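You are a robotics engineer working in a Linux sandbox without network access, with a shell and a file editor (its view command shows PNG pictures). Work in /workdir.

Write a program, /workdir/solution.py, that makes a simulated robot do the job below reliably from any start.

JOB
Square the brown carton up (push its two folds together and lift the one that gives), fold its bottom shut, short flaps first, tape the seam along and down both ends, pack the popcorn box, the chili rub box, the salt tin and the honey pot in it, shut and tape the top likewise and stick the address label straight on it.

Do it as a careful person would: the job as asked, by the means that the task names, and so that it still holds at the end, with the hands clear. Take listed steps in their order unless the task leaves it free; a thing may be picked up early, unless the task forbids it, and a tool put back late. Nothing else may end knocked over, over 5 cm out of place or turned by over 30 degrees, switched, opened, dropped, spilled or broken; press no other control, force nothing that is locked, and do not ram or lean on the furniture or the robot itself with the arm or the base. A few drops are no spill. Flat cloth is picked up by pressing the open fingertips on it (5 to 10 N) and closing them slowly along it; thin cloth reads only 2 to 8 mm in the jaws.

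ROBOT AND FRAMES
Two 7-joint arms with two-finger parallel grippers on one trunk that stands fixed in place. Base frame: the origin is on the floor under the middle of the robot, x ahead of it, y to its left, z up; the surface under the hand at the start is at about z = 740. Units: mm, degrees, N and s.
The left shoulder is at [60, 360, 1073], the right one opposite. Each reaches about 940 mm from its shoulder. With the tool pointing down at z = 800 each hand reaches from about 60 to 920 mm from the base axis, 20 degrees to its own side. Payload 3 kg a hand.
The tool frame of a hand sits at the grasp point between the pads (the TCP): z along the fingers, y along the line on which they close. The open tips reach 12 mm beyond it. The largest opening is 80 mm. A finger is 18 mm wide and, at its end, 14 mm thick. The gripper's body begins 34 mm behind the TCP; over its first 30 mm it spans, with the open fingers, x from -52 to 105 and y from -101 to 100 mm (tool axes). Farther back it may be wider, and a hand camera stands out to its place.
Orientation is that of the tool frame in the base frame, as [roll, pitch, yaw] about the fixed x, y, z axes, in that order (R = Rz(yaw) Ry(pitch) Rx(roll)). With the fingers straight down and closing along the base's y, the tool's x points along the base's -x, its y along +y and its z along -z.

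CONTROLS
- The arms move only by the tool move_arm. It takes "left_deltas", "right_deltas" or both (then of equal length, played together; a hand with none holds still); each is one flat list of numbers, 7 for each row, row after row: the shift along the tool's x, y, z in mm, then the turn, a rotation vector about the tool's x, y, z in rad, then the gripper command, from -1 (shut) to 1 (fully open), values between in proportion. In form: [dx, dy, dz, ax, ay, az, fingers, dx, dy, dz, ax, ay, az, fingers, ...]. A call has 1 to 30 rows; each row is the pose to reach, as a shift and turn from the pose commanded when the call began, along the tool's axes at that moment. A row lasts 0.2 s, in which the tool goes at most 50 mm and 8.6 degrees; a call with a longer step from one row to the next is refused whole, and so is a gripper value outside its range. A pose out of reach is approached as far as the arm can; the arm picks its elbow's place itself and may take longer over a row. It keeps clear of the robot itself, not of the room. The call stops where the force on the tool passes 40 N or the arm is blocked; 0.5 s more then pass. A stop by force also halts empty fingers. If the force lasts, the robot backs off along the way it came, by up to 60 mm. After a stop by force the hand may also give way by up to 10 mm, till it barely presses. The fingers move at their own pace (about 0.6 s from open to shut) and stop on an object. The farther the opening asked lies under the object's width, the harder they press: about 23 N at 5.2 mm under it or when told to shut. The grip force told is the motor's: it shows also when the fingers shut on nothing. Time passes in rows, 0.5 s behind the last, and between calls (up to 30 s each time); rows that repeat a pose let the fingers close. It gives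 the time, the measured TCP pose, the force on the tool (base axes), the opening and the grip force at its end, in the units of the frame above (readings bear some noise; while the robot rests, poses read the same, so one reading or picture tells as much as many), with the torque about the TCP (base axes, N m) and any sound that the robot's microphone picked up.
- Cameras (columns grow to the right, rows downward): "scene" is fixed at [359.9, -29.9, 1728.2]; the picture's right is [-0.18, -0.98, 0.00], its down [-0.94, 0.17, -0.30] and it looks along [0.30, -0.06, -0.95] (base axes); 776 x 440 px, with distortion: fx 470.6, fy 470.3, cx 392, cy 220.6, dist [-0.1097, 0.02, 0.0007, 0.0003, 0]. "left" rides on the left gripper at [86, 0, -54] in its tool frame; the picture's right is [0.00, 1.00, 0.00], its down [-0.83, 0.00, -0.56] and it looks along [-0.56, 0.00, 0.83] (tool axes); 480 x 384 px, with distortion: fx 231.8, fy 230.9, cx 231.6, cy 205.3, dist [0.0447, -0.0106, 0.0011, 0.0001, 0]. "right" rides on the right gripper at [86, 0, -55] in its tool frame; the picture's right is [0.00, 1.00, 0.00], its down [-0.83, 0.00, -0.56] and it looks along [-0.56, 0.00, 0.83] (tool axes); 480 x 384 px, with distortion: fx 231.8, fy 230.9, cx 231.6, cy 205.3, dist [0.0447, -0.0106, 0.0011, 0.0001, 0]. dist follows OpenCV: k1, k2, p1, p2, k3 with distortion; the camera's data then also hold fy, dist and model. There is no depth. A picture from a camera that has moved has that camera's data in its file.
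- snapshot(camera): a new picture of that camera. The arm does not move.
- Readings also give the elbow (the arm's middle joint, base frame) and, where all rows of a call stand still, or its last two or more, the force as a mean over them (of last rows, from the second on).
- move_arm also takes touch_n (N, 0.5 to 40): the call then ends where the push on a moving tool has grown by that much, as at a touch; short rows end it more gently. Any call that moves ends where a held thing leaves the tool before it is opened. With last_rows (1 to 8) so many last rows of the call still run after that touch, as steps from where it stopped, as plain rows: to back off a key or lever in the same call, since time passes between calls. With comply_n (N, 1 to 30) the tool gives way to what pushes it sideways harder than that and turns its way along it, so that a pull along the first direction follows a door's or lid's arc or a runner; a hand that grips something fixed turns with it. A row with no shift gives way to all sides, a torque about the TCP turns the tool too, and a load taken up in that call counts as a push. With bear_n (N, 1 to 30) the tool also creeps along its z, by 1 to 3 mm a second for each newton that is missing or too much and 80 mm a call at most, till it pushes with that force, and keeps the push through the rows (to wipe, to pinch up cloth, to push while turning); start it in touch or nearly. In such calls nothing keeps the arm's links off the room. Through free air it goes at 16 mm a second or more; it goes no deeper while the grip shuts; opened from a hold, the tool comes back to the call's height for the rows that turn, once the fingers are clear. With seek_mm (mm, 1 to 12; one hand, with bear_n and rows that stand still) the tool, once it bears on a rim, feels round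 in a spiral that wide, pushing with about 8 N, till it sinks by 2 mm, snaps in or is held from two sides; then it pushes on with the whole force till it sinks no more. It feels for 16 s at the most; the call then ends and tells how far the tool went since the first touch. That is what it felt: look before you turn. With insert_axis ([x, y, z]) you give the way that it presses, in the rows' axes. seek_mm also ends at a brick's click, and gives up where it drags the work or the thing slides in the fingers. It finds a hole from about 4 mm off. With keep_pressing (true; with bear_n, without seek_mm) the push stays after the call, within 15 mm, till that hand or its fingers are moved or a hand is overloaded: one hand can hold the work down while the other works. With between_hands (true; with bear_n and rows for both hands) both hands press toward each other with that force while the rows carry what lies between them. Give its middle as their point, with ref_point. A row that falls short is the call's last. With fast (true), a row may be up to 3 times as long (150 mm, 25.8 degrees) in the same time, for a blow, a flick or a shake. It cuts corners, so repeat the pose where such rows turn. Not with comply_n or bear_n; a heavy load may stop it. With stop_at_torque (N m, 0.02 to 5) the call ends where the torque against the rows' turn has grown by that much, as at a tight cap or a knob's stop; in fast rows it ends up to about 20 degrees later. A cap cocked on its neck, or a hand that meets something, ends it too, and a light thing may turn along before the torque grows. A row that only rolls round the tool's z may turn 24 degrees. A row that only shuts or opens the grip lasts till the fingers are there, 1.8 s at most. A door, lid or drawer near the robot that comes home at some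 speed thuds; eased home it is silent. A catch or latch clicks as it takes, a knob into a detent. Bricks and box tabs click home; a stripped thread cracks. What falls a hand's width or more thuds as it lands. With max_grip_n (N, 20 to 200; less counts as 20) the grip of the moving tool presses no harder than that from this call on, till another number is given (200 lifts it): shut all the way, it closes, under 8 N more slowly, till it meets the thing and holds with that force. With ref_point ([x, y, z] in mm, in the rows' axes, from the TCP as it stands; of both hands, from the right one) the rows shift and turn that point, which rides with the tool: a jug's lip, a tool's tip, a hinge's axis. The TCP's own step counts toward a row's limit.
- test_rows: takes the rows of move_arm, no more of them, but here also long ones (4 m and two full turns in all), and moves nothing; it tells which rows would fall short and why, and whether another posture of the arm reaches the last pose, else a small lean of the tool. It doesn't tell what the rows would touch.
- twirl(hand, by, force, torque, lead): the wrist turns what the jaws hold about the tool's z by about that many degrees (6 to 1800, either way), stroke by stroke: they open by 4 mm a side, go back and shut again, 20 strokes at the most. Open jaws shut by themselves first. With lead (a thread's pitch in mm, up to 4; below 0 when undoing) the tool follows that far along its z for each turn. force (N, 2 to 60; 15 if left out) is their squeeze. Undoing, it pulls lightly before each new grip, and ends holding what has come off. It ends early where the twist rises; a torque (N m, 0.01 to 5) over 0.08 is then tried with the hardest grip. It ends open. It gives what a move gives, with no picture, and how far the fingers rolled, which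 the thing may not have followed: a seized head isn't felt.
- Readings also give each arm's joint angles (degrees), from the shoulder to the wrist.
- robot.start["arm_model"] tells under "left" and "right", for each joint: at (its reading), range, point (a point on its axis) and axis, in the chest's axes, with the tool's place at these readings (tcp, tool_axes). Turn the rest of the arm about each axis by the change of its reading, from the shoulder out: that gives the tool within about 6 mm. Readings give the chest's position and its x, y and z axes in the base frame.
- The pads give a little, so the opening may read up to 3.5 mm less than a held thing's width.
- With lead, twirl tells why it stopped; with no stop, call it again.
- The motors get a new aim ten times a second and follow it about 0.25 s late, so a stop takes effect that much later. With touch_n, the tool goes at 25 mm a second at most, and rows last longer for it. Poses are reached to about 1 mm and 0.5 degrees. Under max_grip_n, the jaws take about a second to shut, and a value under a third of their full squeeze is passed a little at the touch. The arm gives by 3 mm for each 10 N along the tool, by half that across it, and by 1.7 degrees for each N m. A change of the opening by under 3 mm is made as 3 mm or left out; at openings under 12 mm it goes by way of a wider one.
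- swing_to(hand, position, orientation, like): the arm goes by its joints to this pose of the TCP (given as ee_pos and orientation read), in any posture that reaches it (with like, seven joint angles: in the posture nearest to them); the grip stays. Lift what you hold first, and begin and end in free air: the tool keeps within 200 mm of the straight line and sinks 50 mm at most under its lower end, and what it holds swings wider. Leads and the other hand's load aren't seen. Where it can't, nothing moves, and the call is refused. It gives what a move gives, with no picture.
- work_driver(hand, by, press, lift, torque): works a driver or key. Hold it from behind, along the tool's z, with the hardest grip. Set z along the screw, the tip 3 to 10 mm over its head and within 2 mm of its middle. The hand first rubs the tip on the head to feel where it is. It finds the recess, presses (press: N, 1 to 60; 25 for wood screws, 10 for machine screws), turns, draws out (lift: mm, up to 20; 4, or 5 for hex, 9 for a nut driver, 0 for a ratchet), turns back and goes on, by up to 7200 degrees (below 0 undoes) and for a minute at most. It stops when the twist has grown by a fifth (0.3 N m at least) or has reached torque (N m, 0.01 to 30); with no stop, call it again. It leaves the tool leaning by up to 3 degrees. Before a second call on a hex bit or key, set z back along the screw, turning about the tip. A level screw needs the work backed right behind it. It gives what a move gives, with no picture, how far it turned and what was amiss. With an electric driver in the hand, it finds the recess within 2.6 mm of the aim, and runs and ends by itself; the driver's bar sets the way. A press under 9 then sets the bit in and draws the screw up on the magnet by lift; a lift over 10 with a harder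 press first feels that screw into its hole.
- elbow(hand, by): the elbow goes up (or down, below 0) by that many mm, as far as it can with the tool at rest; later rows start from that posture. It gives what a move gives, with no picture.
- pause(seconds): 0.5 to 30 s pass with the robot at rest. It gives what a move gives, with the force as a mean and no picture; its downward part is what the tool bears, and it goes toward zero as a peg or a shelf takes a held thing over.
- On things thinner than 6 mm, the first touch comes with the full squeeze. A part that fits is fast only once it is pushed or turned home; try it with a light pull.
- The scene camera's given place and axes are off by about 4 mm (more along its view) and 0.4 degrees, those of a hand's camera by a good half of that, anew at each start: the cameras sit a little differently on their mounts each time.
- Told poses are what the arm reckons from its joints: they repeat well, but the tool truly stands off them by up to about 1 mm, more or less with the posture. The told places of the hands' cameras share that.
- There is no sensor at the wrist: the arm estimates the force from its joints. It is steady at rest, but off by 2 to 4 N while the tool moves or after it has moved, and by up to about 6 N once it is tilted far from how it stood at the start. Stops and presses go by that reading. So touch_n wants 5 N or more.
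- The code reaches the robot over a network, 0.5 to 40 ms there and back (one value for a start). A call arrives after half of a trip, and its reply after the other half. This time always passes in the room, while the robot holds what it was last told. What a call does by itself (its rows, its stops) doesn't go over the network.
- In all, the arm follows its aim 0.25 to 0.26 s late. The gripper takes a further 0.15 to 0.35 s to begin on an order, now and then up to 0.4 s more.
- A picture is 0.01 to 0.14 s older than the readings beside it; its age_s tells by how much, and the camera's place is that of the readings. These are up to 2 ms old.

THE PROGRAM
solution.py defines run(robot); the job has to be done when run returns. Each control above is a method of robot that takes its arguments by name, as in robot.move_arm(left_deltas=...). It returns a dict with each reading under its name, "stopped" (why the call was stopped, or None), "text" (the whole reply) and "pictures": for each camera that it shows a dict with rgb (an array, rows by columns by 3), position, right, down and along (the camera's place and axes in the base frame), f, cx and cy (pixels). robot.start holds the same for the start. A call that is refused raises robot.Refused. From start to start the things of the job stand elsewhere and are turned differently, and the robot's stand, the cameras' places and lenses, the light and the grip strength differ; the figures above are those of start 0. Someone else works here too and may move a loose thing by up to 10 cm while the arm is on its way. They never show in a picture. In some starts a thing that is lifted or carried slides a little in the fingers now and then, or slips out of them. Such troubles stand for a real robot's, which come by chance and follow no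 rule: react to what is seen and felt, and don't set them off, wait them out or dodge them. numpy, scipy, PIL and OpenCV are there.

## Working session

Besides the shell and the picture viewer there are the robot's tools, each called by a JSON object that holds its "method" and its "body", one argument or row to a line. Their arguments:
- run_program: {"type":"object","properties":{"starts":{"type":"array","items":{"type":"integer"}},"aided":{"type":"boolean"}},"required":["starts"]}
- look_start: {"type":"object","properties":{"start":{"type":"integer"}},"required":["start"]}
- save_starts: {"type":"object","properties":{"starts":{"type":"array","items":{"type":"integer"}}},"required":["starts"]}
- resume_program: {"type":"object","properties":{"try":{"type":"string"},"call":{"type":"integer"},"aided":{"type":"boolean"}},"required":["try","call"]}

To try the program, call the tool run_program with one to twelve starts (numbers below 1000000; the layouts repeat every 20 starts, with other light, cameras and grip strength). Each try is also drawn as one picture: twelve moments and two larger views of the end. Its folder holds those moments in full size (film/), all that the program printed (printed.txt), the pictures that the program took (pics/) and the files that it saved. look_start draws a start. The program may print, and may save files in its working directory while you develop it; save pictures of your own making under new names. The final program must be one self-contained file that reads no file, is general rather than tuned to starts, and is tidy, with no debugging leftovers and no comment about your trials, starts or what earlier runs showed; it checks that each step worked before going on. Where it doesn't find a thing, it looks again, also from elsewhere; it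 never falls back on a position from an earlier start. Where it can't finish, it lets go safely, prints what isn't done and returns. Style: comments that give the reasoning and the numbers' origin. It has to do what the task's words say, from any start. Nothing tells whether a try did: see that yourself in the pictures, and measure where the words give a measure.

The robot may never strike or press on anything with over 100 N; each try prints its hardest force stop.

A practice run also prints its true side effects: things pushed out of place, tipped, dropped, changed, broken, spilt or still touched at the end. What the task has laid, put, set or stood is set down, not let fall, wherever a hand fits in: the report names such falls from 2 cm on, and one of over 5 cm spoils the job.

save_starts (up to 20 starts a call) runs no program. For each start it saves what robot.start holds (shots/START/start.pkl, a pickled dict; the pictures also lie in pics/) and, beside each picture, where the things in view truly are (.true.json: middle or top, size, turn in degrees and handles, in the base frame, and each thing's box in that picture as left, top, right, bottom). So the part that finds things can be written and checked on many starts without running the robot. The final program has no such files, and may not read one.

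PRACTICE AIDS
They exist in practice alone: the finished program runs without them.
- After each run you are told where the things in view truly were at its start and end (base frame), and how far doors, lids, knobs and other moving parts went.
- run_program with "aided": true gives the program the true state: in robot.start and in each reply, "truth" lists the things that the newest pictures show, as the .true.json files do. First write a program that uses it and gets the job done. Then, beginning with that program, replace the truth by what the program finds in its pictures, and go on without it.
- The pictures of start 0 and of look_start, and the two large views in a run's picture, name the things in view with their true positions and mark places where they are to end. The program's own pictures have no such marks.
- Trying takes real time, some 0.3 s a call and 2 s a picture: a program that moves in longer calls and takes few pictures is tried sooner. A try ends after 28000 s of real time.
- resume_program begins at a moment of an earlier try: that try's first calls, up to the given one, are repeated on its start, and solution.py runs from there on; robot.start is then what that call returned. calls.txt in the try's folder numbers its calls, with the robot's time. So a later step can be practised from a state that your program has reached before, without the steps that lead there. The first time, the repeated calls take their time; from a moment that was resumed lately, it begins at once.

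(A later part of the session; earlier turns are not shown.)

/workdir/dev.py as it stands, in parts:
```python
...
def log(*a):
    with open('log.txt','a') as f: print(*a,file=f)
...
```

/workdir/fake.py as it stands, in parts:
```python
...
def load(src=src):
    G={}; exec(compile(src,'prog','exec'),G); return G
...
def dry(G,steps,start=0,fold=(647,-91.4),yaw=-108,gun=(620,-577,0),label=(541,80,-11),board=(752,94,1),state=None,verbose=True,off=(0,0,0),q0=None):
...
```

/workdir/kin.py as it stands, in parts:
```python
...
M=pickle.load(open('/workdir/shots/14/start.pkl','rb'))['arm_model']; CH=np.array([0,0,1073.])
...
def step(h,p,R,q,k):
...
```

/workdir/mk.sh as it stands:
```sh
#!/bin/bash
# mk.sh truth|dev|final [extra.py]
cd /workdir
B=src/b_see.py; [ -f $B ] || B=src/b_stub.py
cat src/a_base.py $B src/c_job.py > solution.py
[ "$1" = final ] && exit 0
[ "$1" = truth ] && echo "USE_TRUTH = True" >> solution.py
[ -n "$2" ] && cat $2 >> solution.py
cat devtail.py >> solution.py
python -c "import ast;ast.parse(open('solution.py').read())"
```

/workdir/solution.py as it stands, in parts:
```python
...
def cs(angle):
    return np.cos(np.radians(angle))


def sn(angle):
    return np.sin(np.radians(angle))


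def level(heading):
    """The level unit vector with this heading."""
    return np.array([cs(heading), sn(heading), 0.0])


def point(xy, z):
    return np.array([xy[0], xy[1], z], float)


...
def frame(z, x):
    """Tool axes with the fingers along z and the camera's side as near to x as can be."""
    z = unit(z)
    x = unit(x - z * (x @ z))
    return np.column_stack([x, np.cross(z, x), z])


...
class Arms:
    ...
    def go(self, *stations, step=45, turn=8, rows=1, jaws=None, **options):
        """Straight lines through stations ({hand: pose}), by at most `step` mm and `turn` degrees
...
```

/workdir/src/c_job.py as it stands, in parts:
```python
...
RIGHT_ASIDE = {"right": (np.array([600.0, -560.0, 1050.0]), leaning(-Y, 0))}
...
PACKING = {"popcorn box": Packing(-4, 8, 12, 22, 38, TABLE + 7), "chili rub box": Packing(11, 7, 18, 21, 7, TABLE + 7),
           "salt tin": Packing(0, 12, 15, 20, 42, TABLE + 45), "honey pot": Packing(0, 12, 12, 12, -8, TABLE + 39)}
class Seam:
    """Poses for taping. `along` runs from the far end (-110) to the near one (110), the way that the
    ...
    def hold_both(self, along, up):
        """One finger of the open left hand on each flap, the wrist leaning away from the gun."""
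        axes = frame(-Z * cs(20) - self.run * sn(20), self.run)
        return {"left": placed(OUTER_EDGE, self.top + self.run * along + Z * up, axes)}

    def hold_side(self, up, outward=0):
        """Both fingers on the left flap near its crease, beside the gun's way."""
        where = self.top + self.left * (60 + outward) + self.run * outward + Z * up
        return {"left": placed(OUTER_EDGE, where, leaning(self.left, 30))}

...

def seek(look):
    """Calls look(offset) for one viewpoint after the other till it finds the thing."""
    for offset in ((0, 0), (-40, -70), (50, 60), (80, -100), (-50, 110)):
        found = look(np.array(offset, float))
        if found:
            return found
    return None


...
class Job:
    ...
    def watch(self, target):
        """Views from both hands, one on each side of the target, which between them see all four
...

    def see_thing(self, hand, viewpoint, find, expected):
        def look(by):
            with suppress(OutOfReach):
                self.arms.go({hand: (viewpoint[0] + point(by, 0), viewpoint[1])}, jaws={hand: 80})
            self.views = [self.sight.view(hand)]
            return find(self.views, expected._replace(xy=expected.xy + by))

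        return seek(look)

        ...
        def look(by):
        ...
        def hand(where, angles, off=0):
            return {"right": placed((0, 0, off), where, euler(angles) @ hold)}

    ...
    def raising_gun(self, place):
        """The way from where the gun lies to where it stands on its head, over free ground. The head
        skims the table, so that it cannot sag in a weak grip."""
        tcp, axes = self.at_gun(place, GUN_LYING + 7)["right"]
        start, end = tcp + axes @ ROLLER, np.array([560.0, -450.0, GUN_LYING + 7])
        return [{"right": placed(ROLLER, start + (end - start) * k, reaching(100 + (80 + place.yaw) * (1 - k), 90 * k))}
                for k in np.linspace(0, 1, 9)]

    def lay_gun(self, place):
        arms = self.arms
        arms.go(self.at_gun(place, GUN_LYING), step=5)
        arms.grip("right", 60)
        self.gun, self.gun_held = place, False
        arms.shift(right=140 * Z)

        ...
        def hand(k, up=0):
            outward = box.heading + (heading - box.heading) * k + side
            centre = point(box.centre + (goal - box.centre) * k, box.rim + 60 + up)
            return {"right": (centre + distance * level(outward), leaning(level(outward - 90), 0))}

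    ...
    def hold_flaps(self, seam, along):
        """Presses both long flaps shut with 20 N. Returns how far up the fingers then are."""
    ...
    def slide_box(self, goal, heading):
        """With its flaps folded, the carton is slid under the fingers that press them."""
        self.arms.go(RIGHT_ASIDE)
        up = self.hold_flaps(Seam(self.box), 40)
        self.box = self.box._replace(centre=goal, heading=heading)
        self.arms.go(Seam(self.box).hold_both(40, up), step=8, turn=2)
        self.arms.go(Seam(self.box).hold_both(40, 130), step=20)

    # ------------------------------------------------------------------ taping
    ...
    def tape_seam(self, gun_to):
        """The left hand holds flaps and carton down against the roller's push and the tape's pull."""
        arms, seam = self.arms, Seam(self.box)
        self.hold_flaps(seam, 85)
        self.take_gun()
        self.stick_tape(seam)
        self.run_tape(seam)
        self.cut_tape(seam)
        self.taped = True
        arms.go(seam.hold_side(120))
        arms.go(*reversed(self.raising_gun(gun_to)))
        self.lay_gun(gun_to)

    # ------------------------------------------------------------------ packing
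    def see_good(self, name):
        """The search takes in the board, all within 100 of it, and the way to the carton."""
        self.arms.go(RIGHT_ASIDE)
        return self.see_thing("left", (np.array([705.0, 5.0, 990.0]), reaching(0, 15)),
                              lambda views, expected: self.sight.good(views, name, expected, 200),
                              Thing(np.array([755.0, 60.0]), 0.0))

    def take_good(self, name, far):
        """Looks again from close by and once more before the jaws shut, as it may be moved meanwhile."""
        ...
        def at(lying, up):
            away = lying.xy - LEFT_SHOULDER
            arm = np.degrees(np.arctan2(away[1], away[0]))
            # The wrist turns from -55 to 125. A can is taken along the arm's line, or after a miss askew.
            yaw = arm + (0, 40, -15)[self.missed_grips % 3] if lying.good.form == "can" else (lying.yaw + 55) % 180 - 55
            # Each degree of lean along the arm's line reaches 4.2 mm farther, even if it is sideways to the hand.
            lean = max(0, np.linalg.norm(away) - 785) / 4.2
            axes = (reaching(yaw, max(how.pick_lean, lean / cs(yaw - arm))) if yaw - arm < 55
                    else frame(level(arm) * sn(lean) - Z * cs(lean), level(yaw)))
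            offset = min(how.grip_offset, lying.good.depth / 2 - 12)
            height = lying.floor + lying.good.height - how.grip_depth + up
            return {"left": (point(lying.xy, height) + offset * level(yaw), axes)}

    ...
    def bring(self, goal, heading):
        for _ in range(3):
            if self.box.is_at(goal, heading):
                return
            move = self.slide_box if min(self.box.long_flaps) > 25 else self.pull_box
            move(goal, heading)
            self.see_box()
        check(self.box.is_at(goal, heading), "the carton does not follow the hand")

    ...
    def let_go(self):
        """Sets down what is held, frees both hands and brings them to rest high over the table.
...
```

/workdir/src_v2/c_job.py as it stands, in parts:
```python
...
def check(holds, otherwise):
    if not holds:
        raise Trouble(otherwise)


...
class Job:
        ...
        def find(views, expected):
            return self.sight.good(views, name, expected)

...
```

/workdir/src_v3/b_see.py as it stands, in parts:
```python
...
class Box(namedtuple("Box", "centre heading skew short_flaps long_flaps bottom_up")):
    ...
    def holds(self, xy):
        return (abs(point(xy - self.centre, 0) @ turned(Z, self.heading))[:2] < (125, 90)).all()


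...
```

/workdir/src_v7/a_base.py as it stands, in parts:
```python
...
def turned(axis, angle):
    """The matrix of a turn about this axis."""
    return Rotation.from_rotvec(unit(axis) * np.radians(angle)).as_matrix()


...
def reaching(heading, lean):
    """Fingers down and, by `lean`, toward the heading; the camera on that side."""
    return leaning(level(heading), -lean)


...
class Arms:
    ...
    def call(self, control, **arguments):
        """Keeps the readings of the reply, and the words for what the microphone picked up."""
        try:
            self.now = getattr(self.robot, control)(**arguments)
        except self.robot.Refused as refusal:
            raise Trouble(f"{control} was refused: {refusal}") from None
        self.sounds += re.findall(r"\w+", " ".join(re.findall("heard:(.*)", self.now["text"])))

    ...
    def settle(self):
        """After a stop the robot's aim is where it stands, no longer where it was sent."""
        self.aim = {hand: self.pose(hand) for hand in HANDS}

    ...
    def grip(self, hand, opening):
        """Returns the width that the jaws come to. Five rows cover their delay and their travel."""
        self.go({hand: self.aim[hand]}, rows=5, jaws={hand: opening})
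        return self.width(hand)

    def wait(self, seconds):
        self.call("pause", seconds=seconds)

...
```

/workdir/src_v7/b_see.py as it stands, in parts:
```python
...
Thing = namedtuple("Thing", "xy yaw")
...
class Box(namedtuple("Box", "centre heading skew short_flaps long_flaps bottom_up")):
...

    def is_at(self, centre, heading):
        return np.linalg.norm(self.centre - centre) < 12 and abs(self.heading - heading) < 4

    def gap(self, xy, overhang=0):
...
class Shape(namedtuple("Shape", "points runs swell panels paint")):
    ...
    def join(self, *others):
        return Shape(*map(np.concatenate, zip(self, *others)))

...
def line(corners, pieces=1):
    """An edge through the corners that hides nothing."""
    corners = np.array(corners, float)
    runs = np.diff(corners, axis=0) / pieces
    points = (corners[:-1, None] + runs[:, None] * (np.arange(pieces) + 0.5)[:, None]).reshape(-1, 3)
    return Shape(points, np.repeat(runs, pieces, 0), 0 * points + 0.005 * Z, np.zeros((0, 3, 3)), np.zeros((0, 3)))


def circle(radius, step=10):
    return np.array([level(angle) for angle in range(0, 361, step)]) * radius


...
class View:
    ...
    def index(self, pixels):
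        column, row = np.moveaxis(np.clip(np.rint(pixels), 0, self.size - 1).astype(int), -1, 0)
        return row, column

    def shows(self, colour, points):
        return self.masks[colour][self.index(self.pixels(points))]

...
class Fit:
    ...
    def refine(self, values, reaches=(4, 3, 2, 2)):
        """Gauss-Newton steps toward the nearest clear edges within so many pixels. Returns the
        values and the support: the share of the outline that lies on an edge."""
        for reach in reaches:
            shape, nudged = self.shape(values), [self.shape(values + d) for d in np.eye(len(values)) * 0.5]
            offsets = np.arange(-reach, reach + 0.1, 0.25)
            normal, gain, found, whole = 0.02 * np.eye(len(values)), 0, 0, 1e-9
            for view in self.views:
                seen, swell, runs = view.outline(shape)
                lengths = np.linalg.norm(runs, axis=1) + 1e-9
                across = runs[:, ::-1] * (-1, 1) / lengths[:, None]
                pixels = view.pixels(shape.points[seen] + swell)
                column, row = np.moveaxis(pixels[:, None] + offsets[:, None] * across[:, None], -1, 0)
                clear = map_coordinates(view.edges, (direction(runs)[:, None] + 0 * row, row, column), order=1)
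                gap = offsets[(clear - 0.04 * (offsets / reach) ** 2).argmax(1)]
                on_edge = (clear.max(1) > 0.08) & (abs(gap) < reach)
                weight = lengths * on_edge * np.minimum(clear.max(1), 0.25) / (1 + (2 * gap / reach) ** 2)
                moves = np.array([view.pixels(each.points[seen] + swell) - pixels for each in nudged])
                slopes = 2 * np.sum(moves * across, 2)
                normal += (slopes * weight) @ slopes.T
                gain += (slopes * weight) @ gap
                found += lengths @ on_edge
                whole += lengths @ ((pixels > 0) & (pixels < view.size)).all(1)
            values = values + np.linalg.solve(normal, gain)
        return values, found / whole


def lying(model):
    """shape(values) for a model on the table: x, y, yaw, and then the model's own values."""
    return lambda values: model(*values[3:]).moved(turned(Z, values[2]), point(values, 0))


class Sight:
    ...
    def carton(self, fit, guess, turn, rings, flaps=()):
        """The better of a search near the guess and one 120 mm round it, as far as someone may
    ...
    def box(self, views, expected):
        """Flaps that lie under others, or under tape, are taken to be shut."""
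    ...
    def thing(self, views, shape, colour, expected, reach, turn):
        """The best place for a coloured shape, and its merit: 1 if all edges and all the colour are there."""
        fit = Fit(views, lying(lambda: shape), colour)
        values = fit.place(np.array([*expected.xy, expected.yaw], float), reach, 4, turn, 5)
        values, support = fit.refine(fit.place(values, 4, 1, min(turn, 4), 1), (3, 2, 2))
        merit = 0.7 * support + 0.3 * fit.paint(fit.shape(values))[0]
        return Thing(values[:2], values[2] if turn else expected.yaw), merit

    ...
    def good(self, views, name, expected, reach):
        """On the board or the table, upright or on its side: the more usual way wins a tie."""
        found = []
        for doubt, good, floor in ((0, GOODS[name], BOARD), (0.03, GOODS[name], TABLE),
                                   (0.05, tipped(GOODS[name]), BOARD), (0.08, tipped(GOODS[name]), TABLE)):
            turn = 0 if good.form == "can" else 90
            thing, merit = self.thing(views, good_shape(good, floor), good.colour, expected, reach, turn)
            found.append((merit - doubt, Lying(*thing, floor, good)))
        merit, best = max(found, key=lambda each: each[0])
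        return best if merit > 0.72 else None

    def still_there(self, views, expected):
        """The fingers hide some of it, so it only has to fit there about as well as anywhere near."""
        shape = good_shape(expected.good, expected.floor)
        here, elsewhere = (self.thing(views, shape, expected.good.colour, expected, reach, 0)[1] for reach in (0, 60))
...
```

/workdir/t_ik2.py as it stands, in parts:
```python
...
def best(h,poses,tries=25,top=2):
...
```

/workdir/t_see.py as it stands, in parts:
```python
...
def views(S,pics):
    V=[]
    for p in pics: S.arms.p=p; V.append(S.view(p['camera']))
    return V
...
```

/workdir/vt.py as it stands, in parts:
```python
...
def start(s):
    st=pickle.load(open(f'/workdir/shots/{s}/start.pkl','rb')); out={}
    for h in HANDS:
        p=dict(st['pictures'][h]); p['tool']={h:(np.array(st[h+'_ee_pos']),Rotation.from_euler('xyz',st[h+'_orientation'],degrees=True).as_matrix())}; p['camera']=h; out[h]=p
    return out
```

```bash
cd /workdir && cat > t_reach.py <<'E'
from fake import *
import fake,traceback,multiprocessing as mp
def one(a):
    x,y,yaw,form=a; G=load()
    def state(j,G):
        name='honey pot' if form!='box' else 'popcorn box'; g=G['GOODS'][name]; g=G['tipped'](g) if form=='roll' else g
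        L=G['Lying'](np.array([x,y],float),yaw,740,g); G['Sight'].good=lambda *a:L; G['Arms'].grip=lambda s,h,w:g.width-1
        j.steps=lambda:[('r',lambda:(j.see_good(name),j.take_good(name,L)))]
    out,Q=dry(G,[0],state=state,verbose=0,q0={'left':(33,23,5,67,8,83,-53),'right':G['REST']['right'][1]})
    v=out[0][1]['take_good']; return f'{v[2]:5.0f}{v[3]}'
xs=range(760,1001,40); ys=(400,300,200,100,0,-100)
if __name__=='__main__':
    with mp.Pool(8) as P:
        for yaw,form in((0,'can'),(-40,'roll'),(20,'roll'),(64,'roll'),(110,'roll')):
            print(form,yaw,'   x',list(xs)); r=P.map(one,[(x,y,yaw,form) for y in ys for x in xs])
            for k,y in enumerate(ys): print(f'{y:5d}',' '.join(r[k*len(xs):(k+1)*len(xs)]))
E
nproc; time OMP_NUM_THREADS=1 python t_reach.py
```

```text
2
can 0    x [760, 800, 840, 880, 920, 960, 1000]
  400    32l7    33l7    33l7    27l4    -4l4   -22l4   -49l4
  300    34l7    34l7    34l7    26l4    -5l4   -23l4   -50l4
  200    35l7    35l7    35l7    13l4   -10l4   -30l4   -59l4
  100    36l7    36l7    26l4    -4l4   -21l4   -46l4   -78l4
    0    36l2    26l4    -4l4   -20l4   -43l4   -72l4  -107l4
 -100    12l4    -9l4   -25l4   -48l4   -77l4  -111l4  -148l4
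roll -40    x [760, 800, 840, 880, 920, 960, 1000]
  400   -22l7   -10l7   -11l7   -21l7   -53l7  -102l7  -153l7
  300    -9l7    -8l7     0l7    -7l7   -29l7   -73l7  -122l7
  200     6l7     6l7     5l7     2l7   -21l4   -58l7  -100l4
  100    16l7    14l7    12l7    -4l4   -23l4   -56l4  -102l7
    0    23l7    20l7    -4l4   -20l4   -43l4   -74l7  -122l7
 -100    13l4    -8l4   -25l4   -47l4   -76l7  -111l7  -161l7
roll 20    x [760, 800, 840, 880, 920, 960, 1000]
  400    51l7    46l2    39l2    27l4    -4l4   -23l4   -49l4
  300    52l2    46l2    39l2    24l4    -5l4   -24l4   -50l4
  200    50l2    43l2    35l2    13l4   -11l4   -32l4   -61l4
  100    45l2    37l2    20l4    -6l4   -24l4   -49l4   -81l4
    0    36l2    18l4    -7l4   -25l4   -49l4   -79l4  -124l4
 -100     7l4   -14l4   -35l4   -60l4  -101l2  -168l2  -251l4
roll 64    x [760, 800, 840, 880, 920, 960, 1000]
  400    49l2    42l2    26l4    19l4    -4l4   -22l4   -47l4
  300    49l2    42l2    25l4    19l4    -4l4   -22l4   -49l4
  200    46l2    38l2    22l4    14l4   -10l4   -30l4   -57l4
  100    41l2    23l4    19l4    -4l4   -21l4   -45l4   -76l4
    0    22l4    19l4    -3l4   -19l4   -42l4   -71l4  -105l4
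 -100    14l4    -8l4   -24l4   -47l4   -76l4  -110l4  -147l4
roll 110    x [760, 800, 840, 880, 920, 960, 1000]
  400    49l2    41l2    26l4    19l4    -4l4   -22l4   -48l4
  300    49l2    41l2    25l4    19l4    -4l4   -22l4   -49l4
  200    46l2    38l2    22l4    14l4   -10l4   -30l4   -58l4
  100    41l2    23l4    19l4    -4l4   -21l4   -45l4   -77l4
    0    22l4    19l4    -3l4   -19l4   -42l4   -71l4  -106l4
 -100    14l4    -8l4   -25l4   -47l4   -76l4  -110l4  -146l4
real	0m14.295s
user	0m26.972s
sys	0m0.882s
```

```bash
cd /workdir && cat > t_lean.py <<'E'
from fake import *
G=load(); reaching=G['reaching']
for z in(765,780,850,990):
    row=[]
    for lean in(0,10,20,30,40,50,60):
        q=np.array((0,40,0,80,0,80,0.)); best=0
        for d in range(700,960,3):
            for i in range(12 if d==700 else 3): q,e=kin.step('left',np.array([60+d*np.cos(-.2),360+d*np.sin(-.2),z]),reaching(-11.5,lean),q,0.0)
            if e<0.7: best=d; qb=q.copy()
        row.append(f'{lean}:{best}(q4 {qb[3]:.0f} q6 {qb[5]:.0f})')
    print(z,*row)
E
OMP_NUM_THREADS=1 python t_lean.py; grep -n "def step" -A22 kin.py | cut -c1-200
```

```text
69:def step(h,p,R,q,k):
70-    m=M[h]; lo,hi=m['range'].T; mid=(lo+hi)/2; half=(hi-lo)/2
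71-    for i in range(8):
72-        P,Q,pts,ax=fk(h,q,True); e=np.r_[p-P,200*rv(R@Q.T)]; n=np.linalg.norm(e)
73-        if i>1 and n<0.5: break
74-        J=np.vstack([np.cross(ax,P-pts).T,200*ax.T]); Ji=J.T@np.linalg.inv(J@J.T+200*np.eye(6))
75-        g=-k*((q-mid)/half)**5*(i<2)
76-        dq=Ji@e+(np.eye(7)-Ji@J)@g; dq*=min(1,0.15/np.abs(dq).max())
77-        q=np.clip(q+np.degrees(dq),lo,hi)
78-    return q,n
79-def options(h,p,R,n=30,seed=0):
80-    rng=np.random.default_rng(seed); lo,hi=M[h]['range'].T; out=[]
81-    for i in range(n):
82-        q=lo+(hi-lo)*(0.15+0.7*rng.random(7))
83-        for j in range(14): q,e=step(h,p,R,q,0.3)
84-        q,e=step(h,p,R,q,0)
85-        if e<1 and all(np.abs(q-o).max()>25 for o in out): out.append(q)
86-    return sorted(out,key=lambda q:-margin(h,q))Traceback (most recent call last):
  File "/workdir/t_lean.py", line 10, in <module>
    row.append(f'{lean}:{best}(q4 {qb[3]:.0f} q6 {qb[5]:.0f})')
                                   ^^
NameError: name 'qb' is not defined. Did you mean: 'q'?
```

```bash
cd /workdir && sed -i 's/q=np.array((0,40,0,80,0,80,0.)); best=0/q=qb=kin.options("left",np.array([60+700*np.cos(-.2),360+700*np.sin(-.2),z]),reaching(-11.5,lean),12)[0]; best=0/' t_lean.py && OMP_NUM_THREADS=1 python t_lean.py; python -c "
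import kin; print(kin.M['left']['range'].round().tolist())"
```

```text
[[-164.0, 164.0], [-99.0, 99.0], [-164.0, 164.0], [6.0, 174.0], [-164.0, 164.0], [-33.0, 179.0], [-209.0, 119.0]]Traceback (most recent call last):
  File "/workdir/t_lean.py", line 6, in <module>
    q=qb=kin.options("left",np.array([60+700*np.cos(-.2),360+700*np.sin(-.2),z]),reaching(-11.5,lean),12)[0]; best=0
         ~~~~~~~~~~~~~~~~~~~~~~~~~~~~~~~~~~~~~~~~~~~~~~~~~~~~~~~~~~~~~~~~~~~~~~~~~~~~~~~~~~~~~~~~~~~~~~~~^^^
IndexError: list index out of range
```

```bash
cd /workdir && cat > t_lean.py <<'E'
from fake import *
G=load(); reaching=G['reaching']
for z in(765,780,850,990):
    row=[]
    for lean in(0,10,20,30,40,50,60):
        q=qb=np.array((0,30,0,90,0,80,-170.)); best=0
        for k in np.linspace(0,1,20): q,e=kin.step('left',np.array([60+700*np.cos(-.2),360+700*np.sin(-.2),z]),reaching(-11.5,lean*k),q,0.05)
        for d in range(700,960,3):
            for i in range(3): q,e=kin.step('left',np.array([60+d*np.cos(-.2),360+d*np.sin(-.2),z]),reaching(-11.5,lean),q,0.0)
            if e<0.7: best=d; qb=q.copy()
        row.append(f'{lean}:{best}(q4 {qb[3]:.0f} q6 {qb[5]:.0f} q7 {qb[6]:.0f})')
    print(z,*row)
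E
OMP_NUM_THREADS=1 python t_lean.py
```

```text
765 0:799(q4 33 q6 67 q7 -177) 10:832(q4 29 q6 57 q7 -178) 20:859(q4 27 q6 47 q7 -178) 30:877(q4 32 q6 32 q7 -176) 40:889(q4 31 q6 20 q7 -175) 50:892(q4 30 q6 7 q7 -175) 60:886(q4 28 q6 -6 q7 -180)
780 0:802(q4 30 q6 70 q7 -178) 10:835(q4 27 q6 60 q7 -178) 20:862(q4 27 q6 48 q7 -178) 30:880(q4 34 q6 32 q7 -176) 40:892(q4 34 q6 19 q7 -174) 50:898(q4 27 q6 10 q7 -175) 60:892(q4 28 q6 -4 q7 -180)
850 0:808(q4 27 q6 77 q7 -178) 10:841(q4 30 q6 64 q7 -178) 20:871(q4 27 q6 53 q7 -178) 30:892(q4 34 q6 38 q7 -176) 40:910(q4 27 q6 28 q7 -177) 50:916(q4 32 q6 13 q7 -174) 60:916(q4 27 q6 2 q7 -180)
990 0:796(q4 32 q6 86 q7 -178) 10:835(q4 27 q6 76 q7 -178) 20:868(q4 30 q6 63 q7 -178) 30:895(q4 35 q6 48 q7 -177) 40:919(q4 31 q6 38 q7 -177) 50:934(q4 30 q6 25 q7 -176) 60:940(q4 30 q6 12 q7 -174)
```

```bash
cd /workdir && python - <<'E'
p='src/b_see.py'; s=open(p).read()
s=s.replace('''    def shows(self, colour, points):
''','''    def holds(self, points):
        pixels = self.pixels(points)
        return ((pixels > 0) & (pixels < self.size)).all(-1)

    def shows(self, colour, points):
''')
s=s.replace("whole += lengths @ ((pixels > 0) & (pixels < view.size)).all(1)","whole += lengths @ view.holds(shape.points[seen] + swell)")
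s=s.replace('''        merit, best = max(found, key=lambda each: each[0])
        return best if merit > 0.72 else None
''','''        merit, best = max(found, key=lambda each: each[0])
        # A sliver at the picture's edge fits anywhere. Card in shade is as yellow as honey, but all round.
        view, top = views[-1], point(best.xy, best.floor + best.good.height)
        sure = view.holds(top + circle(25)).all() and view.shows(best.good.colour, top + circle(50)).mean() < 0.7
        return best if sure and merit > 0.72 else None
''')
open(p,'w').write(s)
p='src/c_job.py'; s=open(p).read()
s=s.replace('''def seek(look):
    """Calls look(offset) for one viewpoint after the other till it finds the thing."""
    for offset in ((0, 0), (-40, -70), (50, 60), (80, -100), (-50, 110)):
        found = look(np.array(offset, float))
''','''def seek(look, spread=1):
    """Calls look(offset) for one viewpoint after the other till it finds the thing."""
    for offset in ((0, 0), (-40, -70), (50, 60), (80, -100), (-50, 110)):
        found = look(spread * np.array(offset, float))
''')
s=s.replace("def see_thing(self, hand, viewpoint, find, expected):","def see_thing(self, hand, viewpoint, find, expected, spread=1):")
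s=s.replace('''            return find(self.views, expected._replace(xy=expected.xy + by))

        return seek(look)''','''            return find(self.views, expected._replace(xy=expected.xy + by))

        return seek(look, spread)''')
s=s.replace('''        """The search takes in the board, all within 100 of it, and the way to the carton."""''','''        """The first view takes in the board and the way to the carton, the others all that the hand reaches."""''')
s=s.replace("Thing(np.array([755.0, 60.0]), 0.0))","Thing(np.array([755.0, 60.0]), 0.0), spread=1.6)")
old=s[s.index("            # The wrist turns from -55"):s.index("            offset = min(how.grip_offset")]
new='''            # The wrist turns from 35 right of the arm's line. A can is taken along that, or after a miss askew.
            turn = (0, 40, -15)[self.missed_grips % 3] if lying.good.form == "can" else (lying.yaw - arm + 35) % 180 - 35
            # By the arm's model, a lean along its line reaches this far, even if it is sideways to the hand.
            yaw, lean = arm + turn, np.interp(np.linalg.norm(away), (785, 825, 852, 871, 884), (0, 10, 20, 30, 40))
            axes = (reaching(yaw, max(how.pick_lean, lean / cs(turn))) if turn < 55
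                    else frame(level(arm) * sn(lean) - Z * cs(lean), level(yaw)))
'''
s=s.replace(old,new)
s=s.replace('''            turn = (0, 40, -15)[self.missed_grips % 3] if lying.good.form == "can" else (lying.yaw - arm + 35) % 180 - 35
''','''            askew = (0, 40, -15)[self.missed_grips % 3]
            turn = askew if lying.good.form == "can" else (lying.yaw - arm + 35) % 180 - 35
''')
# slide: overshoot of the turn, tolerance
s=s.replace('''    def is_at(self, centre, heading):''','''XX''') if 0 else s
s=s.replace('''        """With its flaps folded, the carton is slid under the fingers that press them."""
        self.arms.go(RIGHT_ASIDE)
        up = self.hold_flaps(Seam(self.box), 40)
        self.box = self.box._replace(centre=goal, heading=heading)
        self.arms.go(Seam(self.box).hold_both(40, up), step=8, turn=2)
        self.arms.go(Seam(self.box).hold_both(40, 130), step=20)
''','''        """With its flaps folded, the carton is slid under the fingers that press them. It lags their
        turn by up to 5 degrees."""
        self.arms.go(RIGHT_ASIDE)
        up = self.hold_flaps(Seam(self.box), 40)
        lag = np.clip(heading - self.box.heading, -5, 5)
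        self.box = self.box._replace(centre=goal, heading=heading)
        seam = Seam(self.box._replace(heading=heading + lag))
        self.arms.go(seam.hold_both(40, up), step=8, turn=2)
        self.arms.go(seam.hold_both(40, 130), step=20)
''')
s=s.replace('''        check(self.box.is_at(goal, heading), "the carton does not follow the hand")''','''        check(self.box.is_at(goal, heading, slack=2), "the carton does not follow the hand")''')
s=s.replace('''        arms.go(seam.hold_side(120))
        arms.go(*reversed(self.raising_gun(gun_to)))
        self.lay_gun(gun_to)
''','''        arms.go(*reversed(self.raising_gun(gun_to)))
        self.lay_gun(gun_to)
        arms.go(seam.hold_side(120))
''')
open(p,'w').write(s)
p='src/b_see.py'; s=open(p).read()
s=s.replace('''    def is_at(self, centre, heading):
        return np.linalg.norm(self.centre - centre) < 12 and abs(self.heading - heading) < 4
''','''    def is_at(self, centre, heading, slack=1):
        return np.linalg.norm(self.centre - centre) < 12 * slack and abs(self.heading - heading) < 4 * slack
''')
open(p,'w').write(s)
E
./mk.sh final; awk 'length>120' solution.py; sed -i 's/G\[.Arms.\].grip=lambda s,h,w:g.width-1/&/' t_reach.py; sed -i 's/range(760,1001,40)/range(760,961,40)/; s/for yaw,form in((0,.can.),(-40,.roll.),(20,.roll.),(64,.roll.),(110,.roll.))/for yaw,form in((0,"can"),(-40,"roll"),(20,"roll"),(110,"roll"))/' t_reach.py; OMP_NUM_THREADS=1 python t_reach.py
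cat > t_cover.py <<'E'
import solution as S, numpy as np
K=np.array([[232,0,232],[0,231,205],[0,0,1]])
xs=range(520,961,40); ys=range(440,-241,-40); M=np.zeros((len(ys),len(xs)),int)
for k,off in reversed(list(enumerate(((0, 0), (-40, -70), (50, 60), (80, -100), (-50, 110)),1))):
    by=1.6*np.array(off); p=np.array([705+by[0],5+by[1],990]); A=S.reaching(0,15); print(k,p,round(np.hypot(p[0]-60,p[1]-360)))
    eye=p+A@[86,0,-54]; R=np.array([A@[0,1,0],A@[-.83,0,-.56],A@[-.56,0,.83]])
    for i,y in enumerate(ys):
        for j,x in enumerate(xs):
            r=(np.array([x,y,786])+S.circle(25)-eye)@(K@R).T; px=r[:,:2]/r[:,2:]
            if (px>0).all() and (px<(480,384)).all() and abs(x-755-by[0])<=200 and abs(y-60-by[1])<=200: M[i,j]=k
print('    ',*[f'{x:4d}' for x in xs])
for i,y in enumerate(ys): print(f'{y:4d}',*[f'{M[i,j] if M[i,j] else "." :>3}'+(' ' if np.hypot(x-60,y-360)<884 else 'x') for j,x in enumerate(xs)])
E
python t_cover.py
```

```text
can 0    x [760, 800, 840, 880, 920, 960]
  400    32l7    33l7    33l7    27l4    20l4    -9l4
  300    34l7    34l7    34l7    26l4    20l4   -10l4
  200    35l7    35l7    35l7    20l4    19l2   -21l4
  100    36l7    36l7    26l4    20l4  -314l4   -43l4
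    0    36l2    26l4    19l4    -3l4   -39l4   -74l4
 -100    19l4    19l2   -27l4   -46l4   -80l4  -113l4
roll -40    x [760, 800, 840, 880, 920, 960]
  400    48l2    41l2    25l4    20l4    21l4    -8l4
  300    48l2    41l2    25l4    20l4    21l4    -9l4
  200     6l7     6l7     5l7     2l7   -10l7   -77l7
  100    16l7    14l7    12l7     8l7   -23l4   -62l7
    0    23l7    20l7    18l7    -3l4   -38l7   -75l7
 -100    20l4    18l2   -23l4   -46l4   -80l4  -113l4
roll 20    x [760, 800, 840, 880, 920, 960]
  400    51l7    46l2    39l2    27l4    20l4    -9l4
  300    52l2    46l2    39l2    24l4    19l4   -44l4
  200    50l2    43l2    35l2    19l4    16l4   -24l4
  100    45l2    37l2    20l4    16l4   -31l4   -47l2
    0    36l2    19l4    12l4   -14l4   -46l4   -80l4
 -100    15l4   -51l4   -39l2   -61l2   -90l4  -122l2
roll 110    x [760, 800, 840, 880, 920, 960]
  400    49l2    41l2    26l4    21l4    21l4    -8l4
  300    49l2    41l2    25l4    20l4    21l4    -9l4
  200    46l2    38l2    22l4    20l4    20l2   -20l4
  100    41l2    23l4    20l4    21l4  -313l4   -41l4
    0    22l4    20l4    21l4     2l4   -37l4   -73l4
 -100    20l4    21l4   -28l4   -45l4   -79l4  -112l4
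5 [625. 181. 990.] 593
4 [ 833. -155.  990.] 929
3 [785. 101. 990.] 770
2 [ 641. -107.  990.] 745
1 [705.   5. 990.] 736
      520  560  600  640  680  720  760  800  840  880  920  960
 440   .    .    .    .    .    .    .    .    .    .    .    .x
 400   5    5    5    5    5    5    .    .    .    .    .    .x
 360   5    5    5    5    5    5    5    .    .    .    .    .x
 320   5    5    5    3    3    3    3    3    3    3    .    .x
 280   5    5    5    3    3    3    3    3    3    3    3    .x
 240   5    1    1    1    1    1    1    3    3    3    3    .x
 200   5    1    1    1    1    1    1    1    1    3    3    .x
 160   5    1    1    1    1    1    1    1    1    3    3    .x
 120   2    1    1    1    1    1    1    1    1    3    3x   .x
  80   2    1    1    1    1    1    1    1    1    3    3x   .x
  40   2    1    1    1    1    1    1    1    1    3    3x   4x
   0   2    1    1    1    1    1    1    1    1    3x   3x   4x
 -40   2    1    1    1    1    1    1    1    1    3x   3x   4x
 -80   2    1    1    1    1    1    1    1    1x   4x   4x   4x
-120   2    1    1    1    1    1    1    1    1x   4x   4x   4x
-160   2    2    2    2    2    2    2    2x   4x   4x   4x   4x
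-200   2    2    2    2    2    2    2x   2x   4x   4x   4x   4x
-240   2    2    2    2    2    2x   2x   2x   4x   4x   4x   4x
```

```bash
cd /workdir && cat devtail.py | head -30; grep -n "good" dev.py | cut -c1-260; cat > x10.py <<'E'
TRACE=()
def experiment(robot):
    import dev
    j=Job(robot); a=j.arms; x=robot.start['right_ee_pos']; seed=int(abs(x[0]*10+x[1]*7)); rng=np.random.default_rng(seed)
    j.watch(np.array([640.,-200,800])); res=[]
    for n,name in enumerate(PACKING):
        home=None; drops=(2,2,4,4)[n]
        for drop in range(drops+1):
            for attempt in range(5):
                try:
                    lying=j.see_good(name); check(lying,'not seen'); good=j.take_good(name,lying); break
                except Trouble as t:
                    dev.log('TROUBLE',name,drop,t); j.let_go(); j.watch(np.array([640.,-200,800]))
                    if 'not seen' in str(t): attempt=9; break
            else: attempt=9
            if drop: res.append(f'{name[0]}{attempt}')
            if attempt==9: dev.log('GIVE UP',name,drop); break
            home=home or j.good_held['left']; j.good_held=None
            try:
                if drop==drops:
                    at=point(((530,-235),(530,-170),(600,-235),(600,-170))[n],0); A=reaching(-35,20)
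                    a.go({'left':(at+955*Z,A)}); a.go({'left':(at+815*Z,A)},step=20); a.go({'left':(at+770*Z,A)},step=3,touch_n=6); a.grip('left',80); a.go({'left':(at+955*Z,A)})
                else:
                    A=turned(level(rng.uniform(0,360)),rng.uniform(0,8))@home[1]; p=point(home[0][:2]+rng.uniform(-10,10,2),850)
                    a.go({'left':(point(p,990),A)},{'left':(p,A)}); r=rng.integers(0,4)
                    a.call('move_arm',left_deltas=[float(v) for k in range(6) for v in(*A.T@(Z*25*(k+1)),0,0,0,-1 if k<r else min(1,(good.width+10)/40-1))]); a.settle(); a.opening['left']=80; a.wait(3); dev.log('drop',name,drop)
            except Trouble as t: dev.log('SETUP',t); j.let_go(); j.watch(np.array([640.,-200,800]))
    print(' '.join(res))
E
./mk.sh dev x10.py
```

```text
# ======================================================================== development only
import sys, pickle, traceback
sys.path.insert(0, '/workdir')
import dev
dev.patch(globals())
_run = run_dev


def run(robot):
    _run(robot)
72:            save(kind,pics,args=[tuple(a[:2] if kind=='good' else a) if isinstance(a,tuple) else a for a in args],true=None if t is None else tuple(t),T=T)
75:            log(f"[{S['calls']}] d{S['n']-1} {kind}",args[0] if kind=='good' else '',fmt(out[:3]+(out.good.height,) if out and kind=='good' else out),'' if truth_mode else f'ERR {fmt(flat(out[:2] if kind=="good" else out)[:8]-flat(t)[:8]) if out and t else 
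102:    wrapf('good',lambda T,a:t_thing(T,a[0]),G['Thing'],lambda a:a[0])
114:        name=sys._getframe(1).f_locals['name']; p=views[0].pic; r=st(self,views,e); save('good',[p],args=[name,tuple(e[:2])],true=t_thing(p['truth'],name) if name in p['truth'] else None,T=p['truth'],last=True)
```

{"method": "run_program", "body": {
  "starts": [130,131,132,133,134,135,136,137,138,139,140,141],
  "aided": true
}}

```text
start 130: the program ran to its end; ended at 605 s after 403 calls; force stops 0; side effects: none; picture: runs/089_start130/film.png
truly, at the start (base frame, mm): brown carton middle [650.0, -186.0, 742.0], turned -121.0 degrees; popcorn box middle [709.0, 43.0, 771.0], turned -104.0 degrees; brown carton inside top [610.0, -162.0, 818.0], turned -121.0 degrees; chili rub box middle [733.0, 146.0, 768.0], turned -104.0 degrees; salt tin middle [803.0, 23.0, 772.0], turned -104.0 degrees; honey pot middle [826.0, 120.0, 775.0], turned -104.0 degrees; address label middle [534.0, 68.0, 815.0], turned -107.0 degrees; brown carton back wall middle [573.0, -314.0, 751.0], turned to 178.0 degrees (shut 90.0, open 0.0); brown carton back top flap middle [651.0, -361.0, 751.0], turned to 0.0 degrees (shut 90.0, open 0.0); brown carton back bottom flap middle [495.0, -267.0, 751.0], turned to 0.0 degrees (shut 90.0, open 0.0); brown carton front top flap middle [728.0, -233.0, 742.0], turned to 0.0 degrees (shut 90.0, open 0.0); red tape gun middle [649.0, -579.0, 769.0], turned 12.0 degrees; brown carton left wall middle [668.0, -156.0, 748.0], turned to 2.0 degrees (shut 90.0, open 0.0); brown carton left top flap middle [743.0, -201.0, 748.0], turned to 0.0 degrees (shut 90.0, open 0.0); brown carton front bottom flap middle [572.0, -139.0, 742.0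], turned to 0.0 degrees (shut 90.0, open 0.0); brown carton left bottom flap middle [593.0, -111.0, 748.0], turned to 0.0 degrees (shut 90.0, open 0.0)
truly, at the end (base frame, mm): brown carton middle [650.0, -186.0, 742.0], turned -121.0 degrees; popcorn box middle [535.0, -240.0, 771.0], turned -125.0 degrees; brown carton inside top [610.0, -162.0, 818.0], turned -121.0 degrees; chili rub box middle [521.0, -162.0, 768.0], turned -125.0 degrees; salt tin middle [600.0, -240.0, 779.0], turned 153.0 degrees; honey pot middle [603.0, -171.0, 775.0], turned -133.0 degrees; address label middle [534.0, 68.0, 815.0], turned -107.0 degrees; brown carton left bottom flap middle [593.0, -111.0, 748.0], turned to 0.4 degrees (shut 90.0, open 0.0); brown carton front bottom flap middle [572.0, -139.0, 742.0], turned to 0.0 degrees (shut 90.0, open 0.0); brown carton left wall middle [668.0, -156.0, 748.0], turned to 2.0 degrees (shut 90.0, open 0.0); brown carton back bottom flap middle [495.0, -267.0, 751.0], turned to 0.5 degrees (shut 90.0, open 0.0); brown carton back wall middle [573.0, -314.0, 751.0], turned to 178.0 degrees (shut 90.0, open 0.0); brown carton left top flap middle [743.0, -201.0, 748.0], turned to 0.0 degrees (shut 90.0, open 0.0); brown carton front top flap middle [729.0, -233.0, 742.0], turned to 0.0 degrees (shut 90.0, open 0.0); brown carton right bottom flap middle [480.0, -299.0, 744.0], turned to -0.1 degrees (shut 90.0, open 0.0); brown carton right wall middle [555.0, -345.0, 744.0], turned to 2.0 degrees (shut 90.0, open 0.0)
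truly, parts that move: brown carton back wall turns from 90 (shut) to 0 (open) degrees: 178 at the start, 178 to 178 on the way, 178 at the end; brown carton back top flap turns from 90 (shut) to 0 (open) degrees: 0 at the start, 0 to 0 on the way, 0 at the end; brown carton back bottom flap turns from 90 (shut) to 0 (open) degrees: 0 at the start, 0 to 0.5 on the way, 0.5 at the end; brown carton front top flap turns from 90 (shut) to 0 (open) degrees: 0 at the start, 0 to 0 on the way, 0 at the end; brown carton left wall turns from 90 (shut) to 0 (open) degrees: 2 at the start, 2 to 2 on the way, 2 at the end; brown carton left top flap turns from 90 (shut) to 0 (open) degrees: 0 at the start, 0 to 0 on the way, 0 at the end; brown carton front bottom flap turns from 90 (shut) to 0 (open) degrees: 0 at the start, 0 to 0 on the way, 0 at the end; brown carton left bottom flap turns from 90 (shut) to 0 (open) degrees: 0 at the start, 0 to 0.4 on the way, 0.4 at the end
p0 p0 c0 c0 s0 s2 s4 s0 h1 h0 h1 h0

start 131: the program ran to its end; ended at 375 s after 240 calls; force stops 0; side effects: none; picture: runs/089_start131/film.png
truly, at the start (base frame, mm): brown carton middle [634.0, -165.0, 742.0], turned -80.0 degrees; popcorn box middle [698.0, 51.0, 771.0], turned -99.0 degrees; brown carton inside top [587.0, -173.0, 818.0], turned -80.0 degrees; chili rub box middle [715.0, 155.0, 768.0], turned -99.0 degrees; salt tin middle [793.0, 38.0, 772.0], turned -99.0 degrees; honey pot middle [809.0, 137.0, 775.0], turned -99.0 degrees; address label middle [511.0, 47.0, 815.0], turned -93.0 degrees; label feeder middle [537.0, 45.0, 777.0], turned -93.0 degrees; gift board middle [754.0, 95.0, 746.0], turned -99.0 degrees; brown carton front bottom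 flap middle [544.0, -181.0, 742.0], turned to 0.0 degrees (shut 90.0, open 0.0); brown carton back bottom flap middle [569.0, -329.0, 751.0], turned to 0.0 degrees (shut 90.0, open 0.0); brown carton left bottom flap middle [542.0, -146.0, 748.0], turned to 0.0 degrees (shut 90.0, open 0.0); brown carton right bottom flap middle [579.0, -363.0, 744.0], turned to -0.0 degrees (shut 90.0, open 0.0); brown carton back wall middle [659.0, -313.0, 751.0], turned to 178.0 degrees (shut 90.0, open 0.0); brown carton left wall middle [628.0, -131.0, 748.0], turned to 2.0 degrees (shut 90.0, open 0.0); brown carton left top flap middle [714.0, -116.0, 748.0], turned to 0.0 degrees (shut 90.0, open 0.0)
truly, at the end (base frame, mm): popcorn box middle [535.0, -239.0, 771.0], turned -125.0 degrees; brown carton inside top [587.0, -173.0, 818.0], turned -80.0 degrees; chili rub box middle [519.0, -163.0, 766.0], turned -125.0 degrees; salt tin middle [601.0, -236.0, 773.0], turned -151.0 degrees; honey pot middle [599.0, -170.0, 774.0], turned 63.0 degrees; address label middle [511.0, 47.0, 815.0], turned -93.0 degrees; brown carton left wall middle [628.0, -131.0, 748.0], turned to 2.0 degrees (shut 90.0, open 0.0); brown carton left bottom flap middle [542.0, -146.0, 748.0], turned to 0.4 degrees (shut 90.0, open 0.0); brown carton front bottom flap middle [544.0, -181.0, 742.0], turned to 0.0 degrees (shut 90.0, open 0.0); brown carton left top flap middle [714.0, -116.0, 748.0], turned to 0.0 degrees (shut 90.0, open 0.0); brown carton front top flap middle [724.0, -150.0, 742.0], turned to 0.0 degrees (shut 90.0, open 0.0); brown carton back wall middle [659.0, -313.0, 751.0], turned to 178.0 degrees (shut 90.0, open 0.0); brown carton back bottom flap middle [569.0, -329.0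, 751.0], turned to 0.5 degrees (shut 90.0, open 0.0); brown carton back top flap middle [749.0, -298.0, 751.0], turned to 0.0 degrees (shut 90.0, open 0.0); brown carton right wall middle [665.0, -348.0, 744.0], turned to 2.0 degrees (shut 90.0, open 0.0); label feeder middle [537.0, 45.0, 777.0], turned -93.0 degrees
truly, parts that move: brown carton front bottom flap turns from 90 (shut) to 0 (open) degrees: 0 at the start, 0 to 0 on the way, 0 at the end; brown carton back bottom flap turns from 90 (shut) to 0 (open) degrees: 0 at the start, 0 to 0.5 on the way, 0.5 at the end; brown carton left bottom flap turns from 90 (shut) to 0 (open) degrees: 0 at the start, 0 to 0.4 on the way, 0.4 at the end; brown carton right bottom flap turns from 90 (shut) to 0 (open) degrees: -0 at the start, -0.1 to -0 on the way, -0.1 at the end; brown carton back wall turns from 90 (shut) to 0 (open) degrees: 178 at the start, 178 to 178 on the way, 178 at the end; brown carton left wall turns from 90 (shut) to 0 (open) degrees: 2 at the start, 2 to 2 on the way, 2 at the end; brown carton left top flap turns from 90 (shut) to 0 (open) degrees: 0 at the start, 0 to 0 on the way, 0 at the end; brown carton back top flap turns from 90 (shut) to 0 (open) degrees: 0 at the start, 0 to 0 on the way, 0 at the end
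p0 p0 c0 c0 s0 s1 s0 s0 h0 h0 h0 h0

start 132: the program ran to its end; ended at 528 s after 347 calls; force stops 0; side effects: none; picture: runs/089_start132/film.png
truly, at the start (base frame, mm): brown carton middle [590.0, -186.0, 742.0], turned -61.0 degrees; popcorn box middle [712.0, 44.0, 771.0], turned -99.0 degrees; brown carton inside top [548.0, -209.0, 818.0], turned -61.0 degrees; chili rub box middle [728.0, 149.0, 768.0], turned -99.0 degrees; salt tin middle [807.0, 32.0, 772.0], turned -99.0 degrees; honey pot middle [823.0, 131.0, 775.0], turned -99.0 degrees; address label middle [531.0, 34.0, 815.0], turned -97.0 degrees; brown carton back bottom flap middle [582.0, -361.0, 751.0], turned to 0.0 degrees (shut 90.0, open 0.0); brown carton right bottom flap middle [603.0, -390.0, 744.0], turned to -0.0 degrees (shut 90.0, open 0.0); brown carton back wall middle [662.0, -317.0, 751.0], turned to 178.0 degrees (shut 90.0, open 0.0); brown carton front bottom flap middle [510.0, -230.0, 742.0], turned to 0.0 degrees (shut 90.0, open 0.0); brown carton left bottom flap middle [496.0, -197.0, 748.0], turned to 0.0 degrees (shut 90.0, open 0.0); brown carton back top flap middle [742.0, -273.0, 751.0], turned to 0.0 degrees (shut 90.0, open 0.0); brown carton left wall middle [573.0, -155.0, 748.0], turned to 2.0 degrees (shut 90.0, open 0.0); brown carton front top flap middle [670.0, -142.0, 742.0], turned to 0.0 degrees (shut 90.0, open 0.0); label feeder middle [557.0, 31.0, 777.0], turned -97.0 degrees
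truly, at the end (base frame, mm): brown carton middle [590.0, -186.0, 742.0], turned -61.0 degrees; popcorn box middle [536.0, -238.0, 771.0], turned -123.0 degrees; brown carton inside top [549.0, -209.0, 818.0], turned -61.0 degrees; chili rub box middle [527.0, -168.0, 773.0], turned -125.0 degrees; salt tin middle [890.0, 19.0, 760.0], turned -176.0 degrees; honey pot middle [916.0, 129.0, 764.0], turned -99.0 degrees; address label middle [531.0, 34.0, 815.0], turned -97.0 degrees; label feeder middle [557.0, 31.0, 777.0], turned -97.0 degrees; brown carton back wall middle [663.0, -318.0, 751.0], turned to 178.0 degrees (shut 90.0, open 0.0); brown carton back bottom flap middle [583.0, -362.0, 751.0], turned to 0.5 degrees (shut 90.0, open 0.0); brown carton left top flap middle [649.0, -113.0, 748.0], turned to 0.0 degrees (shut 90.0, open 0.0); brown carton right bottom flap middle [603.0, -391.0, 744.0], turned to -0.1 degrees (shut 90.0, open 0.0); brown carton front top flap middle [670.0, -142.0, 742.0], turned to 0.0 degrees (shut 90.0, open 0.0); brown carton back top flap middle [742.0, -273.0, 751.0], turned to 0.0 degrees (shut 90.0, open 0.0); brown carton left wall middle [573.0, -156.0, 748.0], turned to 2.0 degrees (shut 90.0, open 0.0); brown carton front bottom flap middle [510.0, -231.0, 742.0], turned to 0.0 degrees (shut 90.0, open 0.0)
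truly, parts that move: brown carton back bottom flap turns from 90 (shut) to 0 (open) degrees: 0 at the start, 0 to 0.5 on the way, 0.5 at the end; brown carton right bottom flap turns from 90 (shut) to 0 (open) degrees: -0 at the start, -0.1 to -0 on the way, -0.1 at the end; brown carton back wall turns from 90 (shut) to 0 (open) degrees: 178 at the start, 178 to 178 on the way, 178 at the end; brown carton front bottom flap turns from 90 (shut) to 0 (open) degrees: 0 at the start, 0 to 0 on the way, 0 at the end; brown carton left bottom flap turns from 90 (shut) to 0 (open) degrees: 0 at the start, 0 to 0.4 on the way, 0.4 at the end; brown carton back top flap turns from 90 (shut) to 0 (open) degrees: 0 at the start, 0 to 0 on the way, 0 at the end; brown carton left wall turns from 90 (shut) to 0 (open) degrees: 2 at the start, 2 to 2 on the way, 2 at the end; brown carton front top flap turns from 90 (shut) to 0 (open) degrees: 0 at the start, 0 to 0 on the way, 0 at the end
p0 p0 c0 c1 s9 h9

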